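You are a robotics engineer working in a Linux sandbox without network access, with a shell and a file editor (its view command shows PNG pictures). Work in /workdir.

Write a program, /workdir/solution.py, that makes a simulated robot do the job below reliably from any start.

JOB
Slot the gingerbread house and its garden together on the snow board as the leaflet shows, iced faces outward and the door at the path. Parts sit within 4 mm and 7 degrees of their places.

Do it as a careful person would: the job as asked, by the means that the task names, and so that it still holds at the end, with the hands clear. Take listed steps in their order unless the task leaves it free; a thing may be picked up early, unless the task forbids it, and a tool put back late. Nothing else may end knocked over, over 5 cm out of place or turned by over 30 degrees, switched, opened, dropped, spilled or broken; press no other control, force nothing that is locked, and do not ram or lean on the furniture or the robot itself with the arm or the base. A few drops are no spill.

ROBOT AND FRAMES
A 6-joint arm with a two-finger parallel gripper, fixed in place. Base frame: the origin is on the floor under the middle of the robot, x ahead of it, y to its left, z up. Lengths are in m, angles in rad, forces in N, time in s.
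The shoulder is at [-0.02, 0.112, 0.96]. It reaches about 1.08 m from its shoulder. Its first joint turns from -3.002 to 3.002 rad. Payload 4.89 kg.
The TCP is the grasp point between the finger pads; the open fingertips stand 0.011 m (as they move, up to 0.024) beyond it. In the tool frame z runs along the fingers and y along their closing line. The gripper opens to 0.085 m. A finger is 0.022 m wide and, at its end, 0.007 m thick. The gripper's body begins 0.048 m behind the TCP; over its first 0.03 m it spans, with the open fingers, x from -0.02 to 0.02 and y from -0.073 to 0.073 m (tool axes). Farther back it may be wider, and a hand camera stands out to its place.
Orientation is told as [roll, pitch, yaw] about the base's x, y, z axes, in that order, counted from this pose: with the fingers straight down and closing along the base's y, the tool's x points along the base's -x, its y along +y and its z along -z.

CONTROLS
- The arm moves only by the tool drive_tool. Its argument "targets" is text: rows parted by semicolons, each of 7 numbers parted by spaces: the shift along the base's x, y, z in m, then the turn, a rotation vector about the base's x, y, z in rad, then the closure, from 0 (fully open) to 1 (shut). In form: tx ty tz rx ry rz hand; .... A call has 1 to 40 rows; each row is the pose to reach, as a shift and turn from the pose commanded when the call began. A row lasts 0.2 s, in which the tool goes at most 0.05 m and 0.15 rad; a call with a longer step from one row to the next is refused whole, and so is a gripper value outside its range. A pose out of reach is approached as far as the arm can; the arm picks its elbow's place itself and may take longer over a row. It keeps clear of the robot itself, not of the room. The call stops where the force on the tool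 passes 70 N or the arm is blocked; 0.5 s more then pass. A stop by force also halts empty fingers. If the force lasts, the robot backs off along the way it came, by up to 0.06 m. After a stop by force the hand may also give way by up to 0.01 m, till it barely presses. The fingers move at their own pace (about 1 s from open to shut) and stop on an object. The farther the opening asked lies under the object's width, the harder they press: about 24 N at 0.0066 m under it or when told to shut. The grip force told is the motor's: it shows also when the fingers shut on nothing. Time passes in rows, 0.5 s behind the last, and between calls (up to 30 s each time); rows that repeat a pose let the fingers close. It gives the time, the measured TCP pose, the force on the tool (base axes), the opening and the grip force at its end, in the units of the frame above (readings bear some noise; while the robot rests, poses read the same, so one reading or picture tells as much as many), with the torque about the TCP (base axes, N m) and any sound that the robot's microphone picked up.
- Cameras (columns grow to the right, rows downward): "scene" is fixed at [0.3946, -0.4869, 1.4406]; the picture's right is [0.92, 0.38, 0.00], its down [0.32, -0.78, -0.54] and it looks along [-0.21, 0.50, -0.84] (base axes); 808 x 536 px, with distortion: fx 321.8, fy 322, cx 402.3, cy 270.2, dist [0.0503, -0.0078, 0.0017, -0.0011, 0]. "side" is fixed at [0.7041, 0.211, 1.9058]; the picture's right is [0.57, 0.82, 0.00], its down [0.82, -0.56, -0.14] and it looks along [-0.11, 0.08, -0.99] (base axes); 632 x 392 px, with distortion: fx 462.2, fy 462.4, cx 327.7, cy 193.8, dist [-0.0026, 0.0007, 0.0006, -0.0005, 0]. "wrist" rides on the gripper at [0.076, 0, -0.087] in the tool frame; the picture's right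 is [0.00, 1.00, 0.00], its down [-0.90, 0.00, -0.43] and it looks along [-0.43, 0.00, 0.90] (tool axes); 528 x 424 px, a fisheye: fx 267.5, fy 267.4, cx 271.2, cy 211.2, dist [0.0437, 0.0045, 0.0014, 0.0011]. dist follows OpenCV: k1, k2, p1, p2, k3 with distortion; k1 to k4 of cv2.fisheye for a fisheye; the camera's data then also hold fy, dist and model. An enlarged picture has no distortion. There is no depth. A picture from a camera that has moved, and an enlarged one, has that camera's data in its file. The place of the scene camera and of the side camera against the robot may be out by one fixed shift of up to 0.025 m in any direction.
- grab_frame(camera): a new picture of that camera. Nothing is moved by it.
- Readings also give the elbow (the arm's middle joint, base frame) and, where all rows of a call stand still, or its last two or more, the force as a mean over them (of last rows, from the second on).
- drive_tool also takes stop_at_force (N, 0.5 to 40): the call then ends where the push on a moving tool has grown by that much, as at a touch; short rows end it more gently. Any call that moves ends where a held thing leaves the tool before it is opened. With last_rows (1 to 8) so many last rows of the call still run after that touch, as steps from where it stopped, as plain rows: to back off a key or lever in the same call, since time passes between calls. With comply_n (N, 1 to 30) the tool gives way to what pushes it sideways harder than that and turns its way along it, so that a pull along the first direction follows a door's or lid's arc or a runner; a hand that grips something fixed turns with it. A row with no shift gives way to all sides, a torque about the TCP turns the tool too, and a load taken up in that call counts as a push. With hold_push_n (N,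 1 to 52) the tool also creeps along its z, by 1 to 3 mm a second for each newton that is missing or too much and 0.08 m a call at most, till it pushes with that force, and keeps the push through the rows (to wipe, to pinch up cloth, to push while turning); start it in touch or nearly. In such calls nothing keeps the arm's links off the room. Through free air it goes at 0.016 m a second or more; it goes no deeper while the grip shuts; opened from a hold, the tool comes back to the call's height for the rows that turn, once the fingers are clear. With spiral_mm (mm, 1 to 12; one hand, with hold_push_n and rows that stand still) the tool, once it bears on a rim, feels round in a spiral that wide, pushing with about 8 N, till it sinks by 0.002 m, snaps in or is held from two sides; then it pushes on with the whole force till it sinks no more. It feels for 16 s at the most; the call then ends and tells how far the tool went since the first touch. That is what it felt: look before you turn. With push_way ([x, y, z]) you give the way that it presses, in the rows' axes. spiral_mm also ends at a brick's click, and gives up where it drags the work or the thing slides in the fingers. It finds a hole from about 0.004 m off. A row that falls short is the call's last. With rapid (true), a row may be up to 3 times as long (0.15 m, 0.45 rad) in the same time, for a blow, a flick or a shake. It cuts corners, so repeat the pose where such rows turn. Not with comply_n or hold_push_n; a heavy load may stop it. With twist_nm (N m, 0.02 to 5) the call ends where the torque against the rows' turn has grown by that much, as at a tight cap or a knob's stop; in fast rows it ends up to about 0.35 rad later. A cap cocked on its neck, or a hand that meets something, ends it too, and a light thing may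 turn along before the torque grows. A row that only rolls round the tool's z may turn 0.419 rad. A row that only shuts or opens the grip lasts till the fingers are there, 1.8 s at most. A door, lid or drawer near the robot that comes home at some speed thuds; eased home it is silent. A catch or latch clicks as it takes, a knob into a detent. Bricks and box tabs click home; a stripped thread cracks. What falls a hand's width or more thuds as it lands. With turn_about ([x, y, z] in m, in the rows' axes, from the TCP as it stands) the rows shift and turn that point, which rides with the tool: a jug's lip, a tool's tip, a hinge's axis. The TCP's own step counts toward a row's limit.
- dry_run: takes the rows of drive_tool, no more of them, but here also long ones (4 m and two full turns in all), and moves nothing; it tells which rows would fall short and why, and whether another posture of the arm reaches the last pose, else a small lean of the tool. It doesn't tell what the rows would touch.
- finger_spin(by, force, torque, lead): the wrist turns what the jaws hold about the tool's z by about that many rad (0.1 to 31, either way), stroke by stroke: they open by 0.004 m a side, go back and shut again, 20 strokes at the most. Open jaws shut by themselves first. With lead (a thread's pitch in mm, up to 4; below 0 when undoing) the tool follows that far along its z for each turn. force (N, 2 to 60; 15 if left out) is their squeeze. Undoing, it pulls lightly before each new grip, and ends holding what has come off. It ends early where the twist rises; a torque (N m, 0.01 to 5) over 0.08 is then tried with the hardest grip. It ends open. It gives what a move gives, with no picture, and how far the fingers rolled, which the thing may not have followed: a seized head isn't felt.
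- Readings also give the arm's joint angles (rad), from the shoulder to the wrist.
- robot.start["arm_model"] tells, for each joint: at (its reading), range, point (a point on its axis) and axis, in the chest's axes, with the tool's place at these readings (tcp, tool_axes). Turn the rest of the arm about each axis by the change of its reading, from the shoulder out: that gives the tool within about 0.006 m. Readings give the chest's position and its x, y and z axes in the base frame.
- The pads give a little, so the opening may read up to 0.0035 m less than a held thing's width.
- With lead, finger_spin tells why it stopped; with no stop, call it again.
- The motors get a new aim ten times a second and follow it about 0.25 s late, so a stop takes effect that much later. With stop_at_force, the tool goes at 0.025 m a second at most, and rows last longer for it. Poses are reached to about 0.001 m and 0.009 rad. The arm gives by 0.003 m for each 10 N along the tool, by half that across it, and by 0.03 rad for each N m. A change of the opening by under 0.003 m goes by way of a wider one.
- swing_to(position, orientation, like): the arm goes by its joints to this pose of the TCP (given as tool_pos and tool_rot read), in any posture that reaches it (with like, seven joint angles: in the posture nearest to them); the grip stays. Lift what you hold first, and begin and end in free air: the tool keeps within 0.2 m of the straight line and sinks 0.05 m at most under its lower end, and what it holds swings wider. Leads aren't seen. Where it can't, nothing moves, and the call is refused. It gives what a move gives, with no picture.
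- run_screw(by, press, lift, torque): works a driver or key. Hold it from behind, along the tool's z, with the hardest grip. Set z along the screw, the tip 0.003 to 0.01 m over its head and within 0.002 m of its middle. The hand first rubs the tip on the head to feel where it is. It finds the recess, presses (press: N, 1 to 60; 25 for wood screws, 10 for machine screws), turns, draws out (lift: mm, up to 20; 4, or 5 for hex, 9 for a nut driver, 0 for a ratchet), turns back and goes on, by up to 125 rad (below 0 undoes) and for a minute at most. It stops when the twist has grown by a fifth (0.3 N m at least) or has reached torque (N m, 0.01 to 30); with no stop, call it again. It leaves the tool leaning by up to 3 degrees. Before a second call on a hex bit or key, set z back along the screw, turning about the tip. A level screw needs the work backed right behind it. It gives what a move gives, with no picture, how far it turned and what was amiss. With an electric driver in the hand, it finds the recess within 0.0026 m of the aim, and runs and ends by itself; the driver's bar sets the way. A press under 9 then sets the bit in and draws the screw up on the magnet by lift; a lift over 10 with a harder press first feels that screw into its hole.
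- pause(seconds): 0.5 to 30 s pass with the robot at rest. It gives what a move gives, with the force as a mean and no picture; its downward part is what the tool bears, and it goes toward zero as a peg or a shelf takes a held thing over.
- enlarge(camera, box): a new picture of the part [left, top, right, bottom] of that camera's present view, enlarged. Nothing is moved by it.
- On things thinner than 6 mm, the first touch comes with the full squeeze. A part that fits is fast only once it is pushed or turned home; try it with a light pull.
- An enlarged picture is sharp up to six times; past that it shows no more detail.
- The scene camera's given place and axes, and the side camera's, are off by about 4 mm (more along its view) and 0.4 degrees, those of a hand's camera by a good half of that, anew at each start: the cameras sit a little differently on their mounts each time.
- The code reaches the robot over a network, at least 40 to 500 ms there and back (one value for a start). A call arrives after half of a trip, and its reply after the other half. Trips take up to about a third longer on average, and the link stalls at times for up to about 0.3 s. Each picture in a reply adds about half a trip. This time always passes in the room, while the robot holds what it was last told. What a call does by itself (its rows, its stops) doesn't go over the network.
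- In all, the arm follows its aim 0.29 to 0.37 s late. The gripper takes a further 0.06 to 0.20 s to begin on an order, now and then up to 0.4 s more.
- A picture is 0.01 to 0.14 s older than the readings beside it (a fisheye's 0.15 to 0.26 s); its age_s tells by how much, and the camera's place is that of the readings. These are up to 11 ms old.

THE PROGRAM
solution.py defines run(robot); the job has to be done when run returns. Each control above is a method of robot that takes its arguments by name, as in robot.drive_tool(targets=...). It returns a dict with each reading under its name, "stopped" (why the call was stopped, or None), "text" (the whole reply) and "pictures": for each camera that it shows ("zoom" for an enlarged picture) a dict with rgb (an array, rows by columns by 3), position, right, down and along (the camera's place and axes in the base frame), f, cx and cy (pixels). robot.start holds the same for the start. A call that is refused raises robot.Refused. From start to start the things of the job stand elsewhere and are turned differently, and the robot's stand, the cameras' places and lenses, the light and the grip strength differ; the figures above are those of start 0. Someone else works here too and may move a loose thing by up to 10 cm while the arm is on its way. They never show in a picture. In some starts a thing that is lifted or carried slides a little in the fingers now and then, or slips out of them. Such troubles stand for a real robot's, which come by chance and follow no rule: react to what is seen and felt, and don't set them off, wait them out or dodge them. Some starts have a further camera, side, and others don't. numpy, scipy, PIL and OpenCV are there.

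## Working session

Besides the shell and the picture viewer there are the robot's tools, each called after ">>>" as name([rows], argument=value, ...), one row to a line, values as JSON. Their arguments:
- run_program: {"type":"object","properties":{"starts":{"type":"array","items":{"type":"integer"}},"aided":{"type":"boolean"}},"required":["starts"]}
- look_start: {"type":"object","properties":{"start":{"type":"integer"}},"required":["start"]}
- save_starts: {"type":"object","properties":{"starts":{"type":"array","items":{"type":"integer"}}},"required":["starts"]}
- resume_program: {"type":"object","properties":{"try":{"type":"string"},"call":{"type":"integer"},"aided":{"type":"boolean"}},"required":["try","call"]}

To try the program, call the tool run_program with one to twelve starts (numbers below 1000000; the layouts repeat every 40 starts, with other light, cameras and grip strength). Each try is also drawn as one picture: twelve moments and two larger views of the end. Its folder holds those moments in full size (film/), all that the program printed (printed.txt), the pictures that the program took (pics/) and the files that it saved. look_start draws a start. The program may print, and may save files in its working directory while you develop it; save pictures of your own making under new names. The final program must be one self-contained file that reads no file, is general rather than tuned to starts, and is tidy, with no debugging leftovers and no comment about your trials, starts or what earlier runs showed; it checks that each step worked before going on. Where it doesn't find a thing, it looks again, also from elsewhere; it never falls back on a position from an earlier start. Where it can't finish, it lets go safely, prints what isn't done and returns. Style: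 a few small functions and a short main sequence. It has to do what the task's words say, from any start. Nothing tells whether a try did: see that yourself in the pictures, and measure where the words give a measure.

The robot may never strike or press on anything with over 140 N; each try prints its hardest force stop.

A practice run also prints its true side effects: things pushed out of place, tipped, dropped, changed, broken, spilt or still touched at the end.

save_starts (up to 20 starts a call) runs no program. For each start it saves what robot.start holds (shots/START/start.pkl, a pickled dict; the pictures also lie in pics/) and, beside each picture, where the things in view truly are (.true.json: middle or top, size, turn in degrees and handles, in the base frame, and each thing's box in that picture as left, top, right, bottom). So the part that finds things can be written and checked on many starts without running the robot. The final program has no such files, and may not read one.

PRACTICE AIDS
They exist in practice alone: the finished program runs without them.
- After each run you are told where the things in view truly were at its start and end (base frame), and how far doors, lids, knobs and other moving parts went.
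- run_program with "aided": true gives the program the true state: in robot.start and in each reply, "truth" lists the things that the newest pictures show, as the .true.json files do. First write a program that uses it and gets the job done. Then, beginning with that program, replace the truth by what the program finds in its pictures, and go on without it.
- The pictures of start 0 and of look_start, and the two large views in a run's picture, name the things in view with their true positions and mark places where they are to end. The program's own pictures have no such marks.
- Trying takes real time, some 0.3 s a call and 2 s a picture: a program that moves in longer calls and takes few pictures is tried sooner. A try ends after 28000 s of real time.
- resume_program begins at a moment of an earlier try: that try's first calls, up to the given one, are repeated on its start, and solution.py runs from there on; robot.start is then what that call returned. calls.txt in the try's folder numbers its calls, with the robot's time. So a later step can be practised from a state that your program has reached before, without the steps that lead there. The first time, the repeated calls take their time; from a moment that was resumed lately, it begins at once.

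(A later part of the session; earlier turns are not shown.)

```bash
cd /workdir; cat src/e_vision.py src/f_find.py
```

```text
# ---------------------------------------------------------------- seeing

TABLE_TINT = np.exp([-0.2, 0, 0.13])
VIEW_ERROR, POINT_WEIGHT = {'wrist': 0.1, 'scene': 0.5}, 0.1
Edges = namedtuple('Edges', 'points pixels normals found scale view')
Match = namedtuple('Match', 'share hits')


def ramp(values, start, end):
    return np.clip((values - start) / (end - start), 0, 1)


def sample(image, pixels):
    flat = np.float32(pixels).reshape(-1, 2)
    padded = np.pad(flat, ((0, 256 - len(flat) % 256), (0, 0))).reshape(-1, 256, 2)
    values = cv2.remap(image, padded, None, cv2.INTER_LINEAR, borderMode=cv2.BORDER_REPLICATE)
    return values.reshape(-1, *image.shape[2:])[:len(flat)].reshape(*pixels.shape[:-1], *image.shape[2:])


class Eye:
    """A camera, with its error of place and its colour cast."""

    def __init__(self, arm, name):
        self.arm, self.name, self.mount, self.balance = arm, name, np.eye(4), np.ones(3)
        self.whole = View(self, arm.robot.start['pictures'][name])

    def look(self, point=None, radius=None):
        """A new view: the whole picture, or enlarged round the point."""
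        if point is None:
            return View(self, self.arm.robot.grab_frame(camera=self.name)['pictures'][self.name])
        camera = (self.arm.pose @ self.arm.camera if self.name == 'wrist' else self.whole.told) @ self.mount
        size = np.array(self.whole.rgb.shape[1::-1])
        half = np.clip(self.whole.picture['f'] * np.arctan2(radius, norm(point - spot(camera))), 45, 190)
        centre = np.clip(self.whole.project(point, camera), half, size - half)
        window = [int(value) for value in (*(centre - half), *(centre + half))]
        return View(self, self.arm.robot.enlarge(camera=self.name, box=window)['pictures']['zoom'])

    def adapt(self, view, points):
        """Takes the colour cast from the blue of the table among these points."""
        colours = sample(view.rgb, view.project(points))[view.colour_at('table', points) > 0.3]
        if len(colours) > 20:
            self.balance = self.balance * TABLE_TINT / np.median(colours / colours[:, 1:2], 0)


class View:
    """One picture, with what each pixel's colour says about the stuff that it shows."""

    def __init__(self, eye, picture):
        self.eye, self.picture, self.tones = eye, picture, {}
        self.told = frame(1000 * np.array(picture['position']), picture['right'], picture['along'])
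        self.tool = eye.arm.pose
        if eye.name == 'wrist':
            eye.arm.read_camera(self.told)
            self.tool = self.told @ inv(eye.arm.camera)
        self.rgb = cv2.GaussianBlur(np.float32(picture['rgb'] * eye.balance), (0, 0), 0.5)
        self.free = self.arm_mask(eye.arm.beads(self.tool))

    def camera(self):
        return self.told @ self.eye.mount

    def project(self, points, camera=None):
        local, lens = apply(inv(self.camera() if camera is None else camera), points), self.picture
        radial, centre = norm(local[..., :2], axis=-1) + 1e-9, np.array([lens['cx'], lens['cy']])
        spread = radial / np.maximum(local[..., 2], 1e-3)
        if lens.get('model') == 'fisheye':
            angle, centre = np.arctan2(radial, local[..., 2]), centre - 0.5
            spread = angle * np.polyval([*lens['dist'][::-1], 1], angle ** 2)
        elif lens.get('model'):
            spread = spread * np.polyval([*lens['dist'][1::-1], 1], np.minimum(spread, 2) ** 2)
        return local[..., :2] * (spread / radial)[..., None] * (lens['f'], lens.get('fy', lens['f'])) + centre

    def tone(self, colour):
        """For each pixel, from 0 to 1, how well it goes with that colour."""
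        if colour not in self.tones:
            red, green, blue = np.moveaxis(self.rgb + 3, 2, 0)
            warmth, cold, bright = np.log(red / green), np.log(blue / green), np.percentile(red, 97)
            neutral = ramp(warmth, -0.15, -0.07) * ramp(warmth, 0.2, 0.12) * ramp(cold, -0.24, -0.14)
            self.tones[colour] = np.float32({
                'snow': lambda: np.minimum(red, blue) / bright,
                'table': lambda: ramp(warmth, -0.07, -0.14) * ramp(cold, 0.02, 0.07) * ramp(blue / bright, 0.25, 0.35),
                'wood': lambda: ramp(warmth - cold, 0.15, 0.4),
                'biscuit': lambda: ramp(warmth, 0.27, 0.42) + ramp(warmth, -0.1, -0.25) * ramp(cold, -0.1, -0.25),
                'icing': lambda: 1 - self.tone('biscuit'),
                'red': lambda: ramp(warmth + cold, 0.12, 0.6),
                'yellow': lambda: ramp(warmth + cold, -0.35, -0.6),
                'white': lambda: neutral * ramp(red / bright, 0.3, 0.7),
                'paper': lambda: ramp(warmth, -0.13, -0.03),
                'striped': lambda: np.maximum(self.tone('red'), self.tone('white')),
            }[colour]())
        return self.tones[colour]

    def arm_mask(self, beads):
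        """1 for the pixels that show the room, 0 for those of the robot and the rim of the picture."""
        mask = np.float32(cv2.erode(np.uint8(self.rgb.sum(2) > 6), np.ones((9, 9)), borderValue=0))
        in_front = apply(inv(self.camera()), beads[:, :3])[:, 2] > beads[:, 3]
        for *centre, radius in beads[in_front & ((beads[:, 3] < 17.5) | (self.eye.name != 'wrist'))]:
            rim = self.project(Ball(None, centre, radius + 0.7).contour(spot(self.camera()), radius / 2)[0])
            cv2.fillConvexPoly(mask, np.int32(np.clip(rim, -9000, 9000)), 0)
        return mask

    def shows(self, points, things=()):
        """Which points are in the picture and hidden neither by the hand nor by these things."""
        shown = sample(self.free, self.project(points)) > 0.9
        for thing in things:
            shown[shown] = ~thing.hides(points[shown], spot(self.camera()))
        return shown

    def colour_at(self, colour, points, things=()):
        """The tone at the points; NaN where they aren't in sight."""
        flat = points.reshape(-1, 3)
        tone = np.where(self.shows(flat, things), sample(self.tone(colour), self.project(flat)), np.nan)
        return tone.reshape(points.shape[:-1])

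    def laid_out(self, colour, points, things):
        """The tone on a level grid of points; NaN where the hand or one of the things is in the way."""
        eye, origin, grain = spot(self.camera()), points[0, 0], points[0, 1, 0] - points[0, 0, 0]
        covered = np.zeros(points.shape[:2], np.uint8)
        for corners in (apply(thing.pose, solid.corners) for thing in things for solid in thing.solids):
            if corners[:, 2].max() > origin[2] - 3:
                stretch = (eye[2] - origin[2]) / np.clip(eye[2] - corners[:, 2:], 20, eye[2] - origin[2])
                shadow = np.int32(np.round((eye + (corners - eye) * stretch - origin)[:, :2] / grain))
                cv2.fillConvexPoly(covered, cv2.convexHull(shadow), 1)
        return np.where(covered, np.nan, self.colour_at(colour, points))

    def outline(self, group, things):
        """The contours of the group, as far as they are in the picture."""
        for thing in group:
            for colour, points, outward in thing.outline(spot(self.camera()), [*group, *things]):
                shown = self.shows(points + 0.5 * outward)
                if shown.any():
                    yield colour, points[shown], outward[shown]

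    def edges(self, colour, points, outward, reach):
        """Looks across the contour, as far as reach, for where the colour ends."""
        pixels = self.project(points)
        normals = self.project(points + outward) - pixels
        scale, normals = norm(normals, axis=1), unit(normals)
        span = int(2 * max(reach * np.median(scale), 1.5))
        steps = np.arange(-span - 10, span + 11) / 2
        lines = pixels[:, None] + steps[:, None] * normals[:, None]
        fall = -6 * gaussian_filter1d(sample(self.tone(colour), lines), 2.2, axis=1, order=1)
        best = 10 + np.argmax((fall * np.exp(-(steps / (0.7 * span)) ** 2))[:, 10:-10], 1)
        rows, around = np.arange(len(points))[:, None], best[:, None] + np.arange(-7, 8)
        colours = sample(self.rgb, lines)
        change = unit(colours[rows, around[:, -2:]].mean(1) - colours[rows, around[:, :2]].mean(1))
        slope = np.sum(gaussian_filter1d(colours, 1.3, axis=1, order=1)[rows, around] * change[:, None], 2)
        peak = np.maximum(slope - 0.55 * slope[:, 3:-3].max(1, keepdims=True), 0) + 1e-9
        offset = np.sum(peak * steps[around], 1) / peak.sum(1)
        found = fall[rows[:, 0], best] > (0.1 if colour == 'snow' else 0.25)
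        return Edges(points, pixels + offset[:, None] * normals, normals, found, np.maximum(scale, 1.5), self)


def shared_errors(edges, views):
    """Likely errors that many edge points have in common: a swollen contour, and a view that is off as a whole."""
    swollen = block_diag(*[np.full((e.found.sum(), 1), 0.3) for e in edges])
    off = [np.vstack([e.normals[e.found] * (e.view is view) * VIEW_ERROR[view.eye.name] for e in edges])
           for view in views]
    return np.hstack([swollen, *off])


def solve(misses, shared, scale, loose, start):
    """Robust least squares for small changes, each as likely as its entry in loose says; gives what is left too."""
    values, steps, extra = start.copy(), np.diag(loose)[loose > 0], np.zeros(shared.shape[1])
    left = misses(values)
    slopes = np.column_stack([(misses(values + 1e-3 * step) - left) / 1e-3 for step in steps] + [shared])
    for _ in range(8):
        weighted = slopes.T * POINT_WEIGHT / (scale ** 2 + left ** 2)
        change = np.linalg.solve(weighted @ slopes + np.eye(len(weighted)),
                                 weighted @ left + np.append(values[loose > 0] / loose[loose > 0], extra))
        values, extra = values - change[:len(steps)] @ steps, extra - change[len(steps):]
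        left = misses(values) + shared @ extra
    return values, left


def fit(group, views, things, loose, about=None, reaches=(3, 1.5, 1, 0.7), mount_loose=(0,) * 6, start=(0,) * 6):
    """Moves the group as one till its contours meet the edges in the views.

    loose gives the likely error, and start a first guess, along and about (in degrees) the axes of the frame 'about'.
    Tells what share of the contour, and how many of its points, are then met.
    """
    about = group[0].pose if about is None else about
    eye, loose = views[0].eye, np.array([*loose, *mount_loose], float)
    homes, mount, total = [thing.pose for thing in group], eye.mount, np.pad(np.array(start, float), (0, 6))

    def placed(values):
        return about @ pose(values[:3], deg(values[3:6])) @ inv(about), mount @ pose(values[6:9], deg(values[9:]))

    def misses(values):
        motion, lens = placed(values)
        motion, lens = motion @ inv(placed(total)[0]), inv(eye.mount) @ lens
        return np.concatenate([
            (np.sum((e.view.project(apply(motion, e.points), e.view.camera() @ lens) - e.pixels) * e.normals, 1)
             / e.scale)[e.found] for e in edges])

    def adopt(values):
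        motion, eye.mount = placed(values)
        for thing, home in zip(group, homes):
            thing.pose = motion @ home

    adopt(total)
    for reach in reaches:
        edges = [view.edges(*contour, reach) for view in views for contour in view.outline(group, things)]
        if sum(e.found.sum() for e in edges) < 12:
            return Match(0, 0)
        total, left = solve(misses, shared_errors(edges, views), 0.3 * reach, loose, total)
        adopt(total)
    hits = np.sum(abs(left) < 0.4)
    return Match(hits / (10 + sum(len(e.found) for e in edges)), hits)


def best_change(score, ranges, rounds, count, seed=0):
    """The pose within the ranges (shifts, and turns in degrees) that scores best among ever narrower samples."""
    kept, chance = np.zeros((1, 6)), np.random.default_rng(seed)
    for width in 0.5 ** np.arange(rounds):
        changes = np.vstack([kept, np.resize(kept, (count, 6)) + width * chance.uniform(-1, 1, (count, 6)) * ranges])
        poses = np.tile(np.eye(4), (len(changes), 1, 1))
        poses[:, :3, :3], poses[:, :3, 3] = Rotation.from_rotvec(deg(changes[:, 3:])).as_matrix(), changes[:, :3]
        order = np.argsort(-np.concatenate([score(part) for part in np.array_split(poses, count // 500)]), kind='stable')
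        kept = changes[order[:count // 100]]
    return poses[order[0]]


def moved(poses, points):
    """The points as each of the poses has them."""
    return points @ poses[:, :3, :3].transpose(0, 2, 1) + poses[:, None, :3, 3]


def realign(group, views, things, about, ranges, blur):
    """The change, within the ranges along and about the axes of 'about', by which the contours stand out best."""
    contours = []
    for view in views:
        for colour, points, outward in view.outline(group, things):
            points, outward = points[::2], outward[::2]
            scale = np.median(norm(view.project(points + outward) - view.project(points), axis=1))
            contours.append((view, cv2.GaussianBlur(view.tone(colour), (0, 0), blur * scale),
                             np.vstack([points - 0.9 * blur * outward, points + 1.8 * blur * outward])))

    def contrast(changes):
        scores = np.zeros(len(changes))
        for view, tone, sides in contours:
            pixels = view.project(moved(about @ changes @ inv(about), sides)).reshape(len(changes), 2, -1, 2)
            scores -= np.sum(np.diff(sample(tone, pixels), axis=1)[:, 0] * sample(view.free, pixels).min(1), 1)
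        return scores

    best = best_change(contrast, ranges, 3, 1500)
    return [*spot(best), *np.degrees(turn_of(best))]


def follow(group, views, things, about, loose, searches, blur=1.2):
    """Fits the group where it is believed to be, or where a search within given ranges meets clearly more of it.

    Tells how much of the contour is then met.
    """
    homes, others = [thing.pose for thing in group], [thing for thing in things if thing not in group]
    match = fit(group, views, others, loose, about)
    for ranges in searches:
        rivals = [Thing(thing.kind, home) for thing, home in zip(group, homes)]
        rival = fit(rivals, views, others, np.maximum(loose, np.divide(ranges, 3)), about, (2.5 * blur, 3, 1.5, 1, 0.7),
                    start=realign(rivals, views, others, about, ranges, blur))
        if rival.hits > 1.03 * match.hits + 5 and rival.share > match.share + 0.02:
            match = rival
            for thing, better in zip(group, rivals):
                thing.pose = better.pose
    return match


def in_sight(thing, eye, things, beads):
    """Points and outward directions of the thing's contour that the eye would see past the balls."""
    _, points, outward = zip(*thing.outline(eye, things))
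    points, outward = np.vstack(points), np.vstack(outward)
    centres, radii = beads[:, :3] - eye, beads[:, 3]
    depth = unit(points - eye) @ centres.T
    hidden = ((norm(centres, axis=1) ** 2 - depth ** 2 < radii ** 2) & (depth > 2.2 * radii)
              & (depth < norm(points - eye, axis=1)[:, None])).any(1)
    return points[~hidden], outward[~hidden]


def doubt(thing, contours, about, loose):
    """The largest error to expect of a point of the thing, once fitted to what hand and fixed camera see."""
    def levers(points, ways):
        return np.hstack([ways, deg(np.cross(points, ways))])

    slopes = np.vstack([levers(apply(inv(about), points), outward @ about[:3, :3]) for points, outward in contours])
    offsets = block_diag(*[2 * error * outward for (_, outward), error in zip(contours, VIEW_ERROR.values())])
    slopes = np.hstack([slopes * loose, offsets])
    covariance = inv(np.eye(slopes.shape[1]) + 0.5 * slopes.T @ slopes)[:6, :6]
    body = apply(inv(about) @ thing.pose, thing.beads()[:, :3])
    errors = np.vstack([levers(body, np.tile(axis, (len(body), 1))) for axis in (X, Y, Z)]) * loose
    return np.sqrt(np.max(np.sum(errors @ covariance * errors, 1)))

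# ---------------------------------------------------------------- finding

Footprint = namedtuple('Footprint', 'colour rings height base least')
FOOTPRINTS = {
    'board': Footprint('snow', np.split(SHAPES['board'][0].start, 8), THICK, np.eye(4), 0.2),
    'rack': Footprint('wood', [box(0, 0, 150, 190)], THICK, np.eye(4), 0.5),
    'leaflet': Footprint('paper', [box(0, 0, 420, 194)], 0, spin(Z, 90) @ STAND, 0.1),
    'roof': Footprint('wood', [box(0, 0, 96, 128)], 7, shift(z=-7), 0.35),
    'stick': Footprint('red', [box(0, 0, 12, 110)], 14, STAND, 0.17),
    'lollipop': Footprint('red', [circle(9)], 9, np.eye(4), 0.35),
}
LYING = (6, 6, 0.3, 0.1, 0.1, 4)


def mean_seen(values, axis=None, unseen=0.0):
    """The mean of what isn't NaN, drawn toward the value for the unseen where little was seen."""
    return (np.nansum(values, axis) + 0.01 * unseen) / (np.sum(~np.isnan(values), axis) + 0.01)


def stencil(rings, yaw, grain):
    """A footprint as weights: what lies just inside its outline counts for it, what lies outside against."""
    margin = np.clip(np.ptp(rings[0], axis=0).min() / 8, 5, 12)
    half = int((norm(rings[0], axis=1).max() + margin) / grain) + 1
    inside = np.zeros((2 * half + 1,) * 2, np.uint8)
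    cv2.fillPoly(inside, [np.int32(16 * (np.dot(ring, spin(Z, -yaw)[:2, :2]) / grain + half)) for ring in rings],
                 1, shift=4)
    depth, gap = (cv2.distanceTransform(mask, cv2.DIST_L2, 3) * grain for mask in (inside, 1 - inside))
    inner, outer = inside * np.where(depth < 2 * margin, 1, 0.3), (gap > 0) & (gap < margin + grain)
    return np.float32(inner / inner.sum() - outer / outer.sum())


def mosaic(colour, views, things, centre, half, grain):
    """A level grid of points round the centre, and the tone there by all views, the nearer counting more."""
    steps = np.arange(-half, half + 1, grain)
    points = centre + np.dstack(np.meshgrid(steps, steps, [0]))
    tones = np.array([view.laid_out(colour, points, things) for view in views])
    weights = np.array([(400 / norm(points - spot(view.camera()), axis=2)) ** 4 for view in views]) * ~np.isnan(tones)
    return points, np.float32((np.nansum(tones * weights, 0) + 0.25e-3) / (weights.sum(0) + 1e-3))


def table_top(views, centre):
    """The outline of the blue table."""
    points, tone = mosaic('table', views, [], centre, 800, 5)
    blue = cv2.morphologyEx(np.uint8(tone > 0.6), cv2.MORPH_OPEN, np.ones((3, 3)))
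    outline = max(cv2.findContours(blue, cv2.RETR_EXTERNAL, cv2.CHAIN_APPROX_SIMPLE)[0], key=cv2.contourArea)
    columns, rows = cv2.approxPolyDP(cv2.convexHull(outline), 1.5, True)[:, 0].T
    return Prism('table', points[rows, columns, :2], (centre[2] - 1000, centre[2] + 1000))


def search(kind, views, things, centre, half, yaws=range(0, 180, 4), within=None):
    """The best match for a footprint on the table round the centre, in what the things don't hide, or None."""
    colour, rings, height, base, least = FOOTPRINTS[kind]
    grain = 2 if kind == 'lollipop' else 3
    points, tone = mosaic(colour, views, things, centre + height * Z, half, grain)
    if within:
        outline = np.int32((within.start - points[0, 0, :2]) / grain)
        tone *= cv2.fillConvexPoly(np.zeros_like(tone), outline, 1)
    best = least, None
    for yaw in yaws if kind != 'lollipop' else [0]:
        _, score, _, (column, row) = cv2.minMaxLoc(cv2.filter2D(tone, -1, stencil(rings, yaw, grain)))
        if score > best[0]:
            best = score, Thing(kind, pose(points[row, column]) @ spin(Z, yaw) @ base)
    return best[1]


def turn_roof(roof, views, things):
    """Turns the roof's frame so that its scallops hang toward +x."""
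    options = [roof.pose, roof.pose @ spin(Z, 180)]
    roof.pose = max(options, key=lambda option: mean_seen(
        [view.colour_at('icing', apply(option, SCALLOPS.points), things) for view in views]))


def examine_lollipop(lollipop, views, things, table=None):
    """Fits the ball, then turns the stick onto the white line in the views; tells how well it then meets them.

    On the snow board the line shows only by its shaded sides. Given a table, the stick has to rest on something.
    """
    ball = Thing('ball', pose(spot(lollipop.pose)))
    fit([ball], views, things, (6, 6, 3 if len(views) > 1 else 0.3, 0, 0, 0), reaches=(6, 3))
    options = np.array([ball.pose @ spin(Z, yaw) @ spin(Y, tilt) for yaw, tilt in grid(range(0, 360, 2), range(0, 160, 3))])
    lines, contrasts = moved(options, grid([0], [0], np.arange(-12, -46, -3))), []
    if table:
        gaps = np.min([thing.distance(lines.reshape(-1, 3), 9) for thing in (table, *things)], 0)
        resting = abs(gaps.reshape(len(lines), -1).min(1) - 1.8) < 1.8
        options, lines = (options[resting], lines[resting]) if resting.any() else (options, lines)
    for view in views:
        across = unit(np.cross(lines[:, :1] - lines[:, 1:2], lines - spot(view.camera())))
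        white, bright = (view.colour_at(colour, lines + np.multiply.outer((0, width, -width), across), things)
                         for colour, width in (('white', 4.5), ('snow', 2.3)))
        contrasts.append(white[0] - white[1:].mean(0) + 2 * (bright[0] - bright[1:].max(0)))
    lollipop.pose = options[np.argmax(mean_seen(contrasts, 0).mean(1))]
    return fit([lollipop], views, things, (2, 2, 2, 4, 4, 0), reaches=(3, 1.5, 1))


def examine(thing, views, things, table):
    """Works out exactly how a roughly found thing lies; returns the share of its contour that is met."""
    others = [other for other in things if other is not thing]
    level = pose(thing.middle())
    if thing.kind == 'lollipop':
        return examine_lollipop(thing, views, others, table).share
    if thing.kind == 'stick':
        return fit([thing], views, others, (6, 6, 3, 0.1, 0.1, 4), level, (6, 3, 1.5, 1)).share
    if thing.kind != 'roof':
        return fit([thing], views, others, LYING, level, (6, 3, 1.5, 1)).share
    panel = Thing('panel', thing.pose)
    fit([panel], views, others, LYING, level, (6, 3, 1.5))
    thing.pose = panel.pose
    turn_roof(thing, views, others)
    return fit([thing], views, others, LYING, level, (1.5, 1)).share


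def stock(rack, view, things):
    """The rack's plates, all fitted to a view from the front; fir and gable are told apart later."""
    plates = [Thing(kind, rack.pose @ shift(0, RACK_ROWS[kind.split()[-1]], -SUNK) @ STAND, rack)
              for kind in ('fence', 'pointed fir', 'wall', 'window gable')]
    return plates if fit([rack, *plates], [view], things, LYING, reaches=(10, 6, 3, 1.5, 1)).share > 0.3 else None


def window_in(gable, view, things):
    panes = apply(gable.pose, grid(range(-12, 13, 3), range(22, 46, 3), [4]))
    return mean_seen(view.colour_at('yellow', panes, things))


def fork_in(fir, view, things):
    """How much better the forked outline meets the picture than the pointed one."""
    others = [other for other in things if other is not fir]
    forked, pointed = (fit([Thing(kind, fir.pose)], [view], others, (0.5,) * 6, reaches=(1.5, 1)).share
                       for kind in ('forked fir', 'pointed fir'))
    return forked - pointed


def evidence(view, colour, gaps, things, centre):
    """For each pixel: 1 where the colour shows, gaps in it closed; -1.5 where not; 0 where known things stand."""
    tone = ramp(view.tone(colour) + (view.tone('yellow') if colour == 'biscuit' else 0), 0.1, 0.45)
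    size = int(gaps * norm(view.project(centre + np.eye(3)) - view.project(centre), axis=1).max()) | 1
    tone = cv2.morphologyEx(tone, cv2.MORPH_CLOSE, cv2.getStructuringElement(cv2.MORPH_ELLIPSE, (min(size, 61),) * 2))
    free = view.free.copy()
    for thing in things:
        for solid in thing.solids if thing.kind not in ('board', 'rack') else []:
            corners = np.int32(np.clip(view.project(apply(thing.pose, solid.corners)), -9000, 9000))
            cv2.fillConvexPoly(free, cv2.convexHull(corners), 0)
    return (2.5 * tone - 1.5) * cv2.erode(free, np.ones((5, 5)))


def fallen_poses(thing, views, things, centre, half=200, grain=3):
    """Rough poses in which the thing fills the space round the centre that all views show in its colour."""
    colour, gaps = {'stick': ('red', 16), 'lollipop': ('red', 5)}.get(thing.kind, ('biscuit', 6))
    origin, shape = centre - (half, half, grain), np.array([2 * half, 2 * half, 150]) // grain
    cells = origin + grain * np.indices(shape).reshape(3, -1).T
    votes = np.mean([sample(evidence(view, colour, gaps, things, centre), view.project(cells)) for view in views], 0)
    for other in things:
        votes[other.distance(cells, 0) < -1] = -1.5
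    votes[cells[:, 2] < centre[2]] = -1.5
    votes = votes.reshape(shape)
    solid = thing.solids[0]
    body = grid(*[np.linspace(low + 2, high - 2, int((high - low) ** 0.55)) for low, high in zip(solid.low, solid.high)])
    body = body[solid.distance(body) < -1] - (solid.low + solid.high) / 2
    heap = gaussian_filter(np.maximum(votes - 0.2, 0), thing.radius() / 3 / grain)
    middle = origin + grain * np.array(np.unravel_index(np.argmax(heap), shape))

    def filled(poses):
        index = np.clip(np.int32((moved(poses, body) + middle - origin) / grain + 0.5), 0, shape - 1)
        return votes[index[..., 0], index[..., 1], index[..., 2]].mean(1)

    return [pose(middle) @ best_change(filled, [0.6 * thing.radius()] * 3 + [tilt, tilt, 180], 7, 8000, seed)
            @ pose(-(solid.low + solid.high) / 2) for seed, tilt in enumerate((0, 25, 180, 180))]


def turned_over(thing, axis):
    """The thing's pose after half a turn about one of its axes through its middle."""
    middle = inv(thing.pose) @ pose(thing.middle()) @ pose(turn=turn_of(thing.pose))
    return thing.pose @ middle @ spin(axis, 180) @ inv(middle)


def examine_fallen(thing, views, things, table):
    """Works out exactly how a thing lies that may lie in any way; tells how well it then meets the views."""
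    if thing.kind == 'lollipop':
        return examine_lollipop(thing, views, things, table)
    loose = (4, 4, 4, 5, 5, 0.01 if thing.kind == 'stick' else 5)
    match = fit([thing], views, things, loose, reaches=(8, 5, 3, 1.5, 1))
    if thing.kind == 'stick':
        thing.pose = frame(spot(thing.pose), np.cross(Z, thing.pose[:3, 2]), thing.pose[:3, 2])
    return match


def icing_on(plate, views, things):
    """Above 0 if the plate's icing is on the face where it is believed to be, below 0 if it is on the other."""
    solid, vote = plate.solids[0], 0
    face = grid(*[np.arange(low, high, 1.3) for low, high in zip(solid.low[:2], solid.high)], [0])
    face = face[solid.distance(face) < -3]
    for view in views:
        side = unit(spot(view.camera()) - plate.middle()) @ plate.pose[:3, 2]
        plain = view.colour_at('biscuit', apply(plate.pose, face + np.sign(side) * 4 * Z), things)
        vote += side * abs(side) * np.nansum(0.92 - plain)
    return vote
```

```bash
cd /workdir; cat src/g_scout.py
```

```text
# ---------------------------------------------------------------- getting about and keeping track

LOOSE_KINDS = {'roof': 2, 'stick': 1, 'lollipop': 2}
ONE_SIDED = ('wall', 'window gable', 'door gable')


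class Dropped(Exception):
    """The held thing has left the fingers."""


class Scout:
    """Moves the hand about among the things, and finds out where they are."""

    def __init__(self, robot):
        self.arm = Arm(robot)
        self.wrist, self.scene = Eye(self.arm, 'wrist'), Eye(self.arm, 'scene')
        self.planner = Planner(self.arm)
        self.things, self.table = self.planner.things, self.planner.table
        self.board = self.top = self.held = self.hold = self.first_hold = self.grip = None
        self.scene_works, self.anchors = False, {}

    def hand(self):
        """Balls that make up the hand and what it holds, in the tool frame."""
        load = [carried(self.hold, self.held.beads())] if self.held else []
        return np.vstack([gripper_beads(self.arm.width), *load])

    def holds(self, grip):
        return self.arm.squeeze > 0.7 and -2.5 < self.arm.width - grip.width < 2.5

    def check_grip(self):
        if self.held:
            self.held.pose = self.arm.pose @ self.hold
            if not self.holds(self.grip):
                raise Dropped

    def travel(self, target, opening=85):
        """Takes the tool, with what it holds, to the target by a free way; tells whether it got there.

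        Empty fingers go in the narrower of their present and their new opening.
        """
        opening = self.arm.opening if self.held else opening
        if opening < self.arm.opening:
            self.arm.open_to(opening)
        way = self.planner.way(self.arm.aim, target, self.hand(), self.held)
        arrived = way is not None and self.arm.move(*way)
        self.check_grip()
        if arrived and opening > self.arm.opening:
            self.arm.open_to(opening)
        return arrived

    def viewpoint(self, point, distance, yaw, lean):
        """A pose from which the hand camera looks at the point, turned and leaning about as asked."""
        for turn in (0, 15, -15, 30, -30):
            tool = spin(Z, yaw + turn) @ spin(Y, 180 + lean)
            camera = tool @ self.arm.camera
            tool = self.planner.raised(pose(point - distance * camera[:3, 2] - spot(camera)) @ tool)
            if abs(self.arm.posture(tool).roll) < ROLL_LIMIT - 8:
                break
        return tool

    def see(self, point, distance, yaw=0, lean=0, radius=None):
        """A view of the point, from farther off where the hand has no room that near."""
        for further in (0, 50, 100, 150):
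            tool = self.viewpoint(point, distance + further, yaw, lean)
            if self.planner.gap([tool], np.vstack([FINGER_SWEEP, self.hand()]), self.held) >= ROOM and self.travel(tool):
                break
        return self.wrist.look(point if radius else None, radius)

    def views_of(self, thing, facing):
        """Goes from one viewpoint to another that shows the thing anew, best along the axis; yields the views so far."""
        options = [self.viewpoint(thing.middle(), 230, yaw, lean) for yaw in range(0, 360, 45) for lean in (0, -20)]
        options = [tool for tool in options if self.planner.gap([tool], FINGER_SWEEP) >= ROOM]
        eyes = np.reshape([spot(tool @ self.arm.camera) for tool in options], (-1, 3))
        sights = unit(eyes - thing.middle())
        values = (0.3 + abs(sights @ facing)) * [
            len(in_sight(thing, eye, self.things, carried(tool, gripper_beads(85)))[0])
            * (1 - apart(tool, self.arm.aim)[1] / 500) for tool, eye in zip(options, eyes)]
        views = []
        for _ in range(min(3, len(options))):
            best = np.argmax(values)
            values *= 1 - sights @ sights[best]
            if self.travel(options[best]):
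                views.append(self.wrist.look(thing.middle(), thing.radius() + 40))
                yield views

    def on_board(self, x, y, z=-THICK):
        return apply(self.board.pose, (x, y, z))

    def on_table(self, point):
        return np.array([point[0], point[1], self.planner.level])

    def others(self, thing):
        return [other for other in self.things if other is not thing]

    def find_board(self):
        for y in (250, 0, 500, -250):
            centre = self.on_table((700, y))
            self.wrist.adapt(self.see(centre, 480, lean=5), centre + grid(range(-200, 200, 10), range(-400, 400, 10), [0]))
            view = self.wrist.look()
            board = search('board', [view], [], centre, 450, range(-135, -44, 4))
            if board and fit([board], [view], [], (10, 10, 10, 0, 0, 4), reaches=(10, 5, 3)).share > 0.5:
                self.board = board
                self.things.append(board)
                return view
        raise Trouble('the snow board was not found')

    def calibrate(self, views, reaches):
        """Finds the board's place and the hand camera's error from views of the board from several sides."""
        match = fit([self.board], views, [], (10, 10, 10, 0, 0, 4), reaches=reaches, mount_loose=(4,) * 3 + (0.4,) * 3)
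        if match.share < 0.6:
            raise Trouble('the views of the snow board do not agree')
        self.table.pose[2, 3] = self.on_board(0, 0)[2]

    def calibrate_scene(self, views):
        """Finds the error of the fixed camera from where it shows board and racks; tells whether that worked."""
        seen = search('board', views, [], self.on_board(0, 0), 260, [heading(self.board.pose[:3, 0])])
        if seen is None:
            return False
        self.scene.mount = inv(views[0].told) @ pose(spot(self.board.pose) - spot(seen.pose)) @ views[0].told
        fixed = [thing for thing in self.things if thing.kind in ('board', 'rack') or thing.base]
        return [fit(group, views, self.things, (0,) * 6, reaches=reaches, mount_loose=(15,) * 3 + (0.4,) * 3)
                for group, reaches in (([self.board], (8, 5, 3)), (fixed, (3, 1.5, 1, 0.7)))][-1].share > 0.4

    def survey(self):
        wide, fixed, racks = [self.find_board()], [], []
        yaw = heading(self.board.pose[:3, 0])
        close = [self.see(self.on_board(0, 0, 0), distance, yaw + turn, lean, 150)
                 for turn, lean, distance in ((0, 0, 270), (120, -25, 270), (180, 0, 270), (90, 25, 300))]
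        wide.append(self.see(self.on_board(0, 130), 350, yaw + 90, 10))
        self.calibrate(close, (8, 5, 3, 1.5, 1))
        self.scene.adapt(self.scene.whole, self.on_board(0, 0) + grid(range(-120, 300, 6), range(-400, 400, 6), [0]))
        for side in (1, -1):
            wide.append(self.see(self.on_board(side * 420, 40), 400, yaw + 90, 10))
            fixed += [self.scene.look(self.on_board(x, 0), 170) for x in (0, -side * 230)]
            rack = search('rack', wide, self.things, self.on_board(side * 260, 0), 220, yaw + np.arange(-32, 33, 4))
            if rack is None:
                raise Trouble('a rack was not found')
            wide.append(self.see(spot(rack.pose), 300, yaw + 90))
            racks.append((rack, self.wrist.look(apply(rack.pose, (0, 20, 20)), 130)))
        self.calibrate(close + wide, (2, 1, 0.7))
        self.take_stock(racks)
        self.find_table(wide)
        leaflet = search('leaflet', wide, self.things, self.on_board(0, 260), 330, yaw + np.arange(-24, 25, 3))
        self.things += [leaflet] if leaflet else []
        self.find_loose(wide, self.on_board(0, 0), 660)
        self.scene_works = bool(self.calibrate_scene(fixed))

    def take_stock(self, racks):
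        """Adds the racks with their plates, and tells the gables apart and the fir halves."""
        firs, gables = [], []
        for rack, view in racks:
            rack.pose[2, 3] = self.board.pose[2, 3]
            plates = stock(rack, view, self.things)
            if plates is None:
                raise Trouble('the plates in a rack were not recognised')
            self.things += [rack, *plates]
            firs.append((fork_in(plates[1], view, self.things), plates[1]))
            gables.append((-window_in(plates[3], view, self.things), plates[3]))
        for kind, pair in (('forked fir', firs), ('door gable', gables)):
            thing = max(pair, key=lambda entry: entry[0])[1]
            thing.kind, thing.solids = kind, SHAPES[kind]

    def find_table(self, views):
        """Finds the table's outline roughly and its near edge exactly."""
        self.top = table_top(views, self.on_board(0, 0))
        self.table.pose = self.board.pose @ shift(0, apply(inv(self.board.pose), self.top.corners)[:, 1].min(), -THICK)
        fit([self.table], views, self.things, (0, 8, 0, 0, 0, 1), reaches=(12, 6, 3, 1.5))

    def find_loose(self, views, centre, half):
        """Adds those of the roofs, the stick and the lollipops that are still missing and show in the views."""
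        for kind, count in LOOSE_KINDS.items():
            for _ in range(count - sum(thing.kind == kind for thing in self.things)):
                thing = search(kind, views, self.things, centre, half, within=self.top)
                if thing and examine(thing, views, self.things, self.table) > 0.15:
                    self.things.append(thing)
                    if kind == 'stick' and not any(other.kind == 'rest' for other in self.things):
                        self.things.append(Thing('rest', frame(self.on_table(spot(thing.pose)), thing.pose[:3, 2], Z)))

    def stations(self, near):
        """Points on the table that cover it, the nearest first."""
        points = [self.on_board(x, y) for x in range(-420, 421, 210) for y in (-80, 160)]
        return sorted(points, key=lambda point: norm(point - near))

    def look_for(self, kind):
        """Looks over the whole table till all loose things of that kind are known."""
        for turn, centre in product((0, 70), self.stations(self.on_board(420, 0))):
            if sum(thing.kind == kind for thing in self.things) < LOOSE_KINDS.get(kind, 0):
                self.find_loose([self.see(centre, 340, heading(centre) + turn, 10)], centre, 300)

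    def relocate(self, thing, guesses=()):
        """Finds a thing that fell or was moved: round its last place, at the guessed poses, then all over the table."""
        last, others = thing.pose, self.others(thing)
        for centre in [self.on_table(thing.middle()), *self.stations(thing.middle())]:
            views = [self.see(centre, 340, heading(centre) + turn, -8, 210) for turn in (-135, -45, 45, 135)]
            rough = [Thing(thing.kind, where) for where in fallen_poses(thing, views, others, centre)]
            rivals = [Thing(thing.kind, where) for where in [last, *guesses, *[found.pose for found in rough]]]
            if thing.kind not in ('stick', 'lollipop'):
                rivals += [Thing(thing.kind, turned_over(found, axis)) for found in rough
                           for axis in ((X, Y, Z) if thing.kind == 'roof' else [Z])]
            matches = [examine_fallen(rival, views, others, self.table) for rival in rivals]
            match, rival = max(zip(matches, rivals), key=lambda pair: pair[0].hits * pair[0].share)
            if match.share > 0.25:
                thing.pose, thing.base, thing.lift = rival.pose, None, 26 * Z
                if self.confirm(thing):
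                    return
        raise Trouble('the %s was not found again' % thing.kind)

    def confirm(self, thing):
        """Looks closely at a thing that was found again; tells whether it is there."""
        *_, views = [], *self.views_of(thing, thing.pose[:3, 2] if thing.kind not in ('stick', 'lollipop') else Z)
        if not views or examine_fallen(thing, views, self.others(thing), self.table).share < 0.45:
            return False
        if thing.kind in ONE_SIDED and icing_on(thing, views, self.others(thing)) < 0:
            thing.pose = turned_over(thing, Y)
        return True

    def track(self, base, view):
        """Makes up for the slight error with which the base, and what stands in it, appears in this view."""
        before, base.pose = base.pose, self.anchors.setdefault(base, base.pose)
        match = fit([base], [view], self.things, (0.4, 0.4, 0, 0, 0, 0.15), reaches=(1.5, 1, 0.7))
        for thing in self.things:
            if thing.base is base:
                thing.pose = base.pose @ inv(before) @ thing.pose
        return match

    def check_base(self, base):
        """Looks whether the board or a rack has been moved, and follows it."""
        views = [self.see(spot(base.pose), 380, heading(base.pose[:3, 0]) + turn, 10) for turn in (45, 135)]
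        group = [base] + [thing for thing in self.things if thing.base is base]
        follow(group, views, self.things, base.pose, (1, 1, 0, 0, 0, 0.5), [(110, 110, 0, 0, 0, 25)], 5)
        self.anchors[base] = base.pose
```

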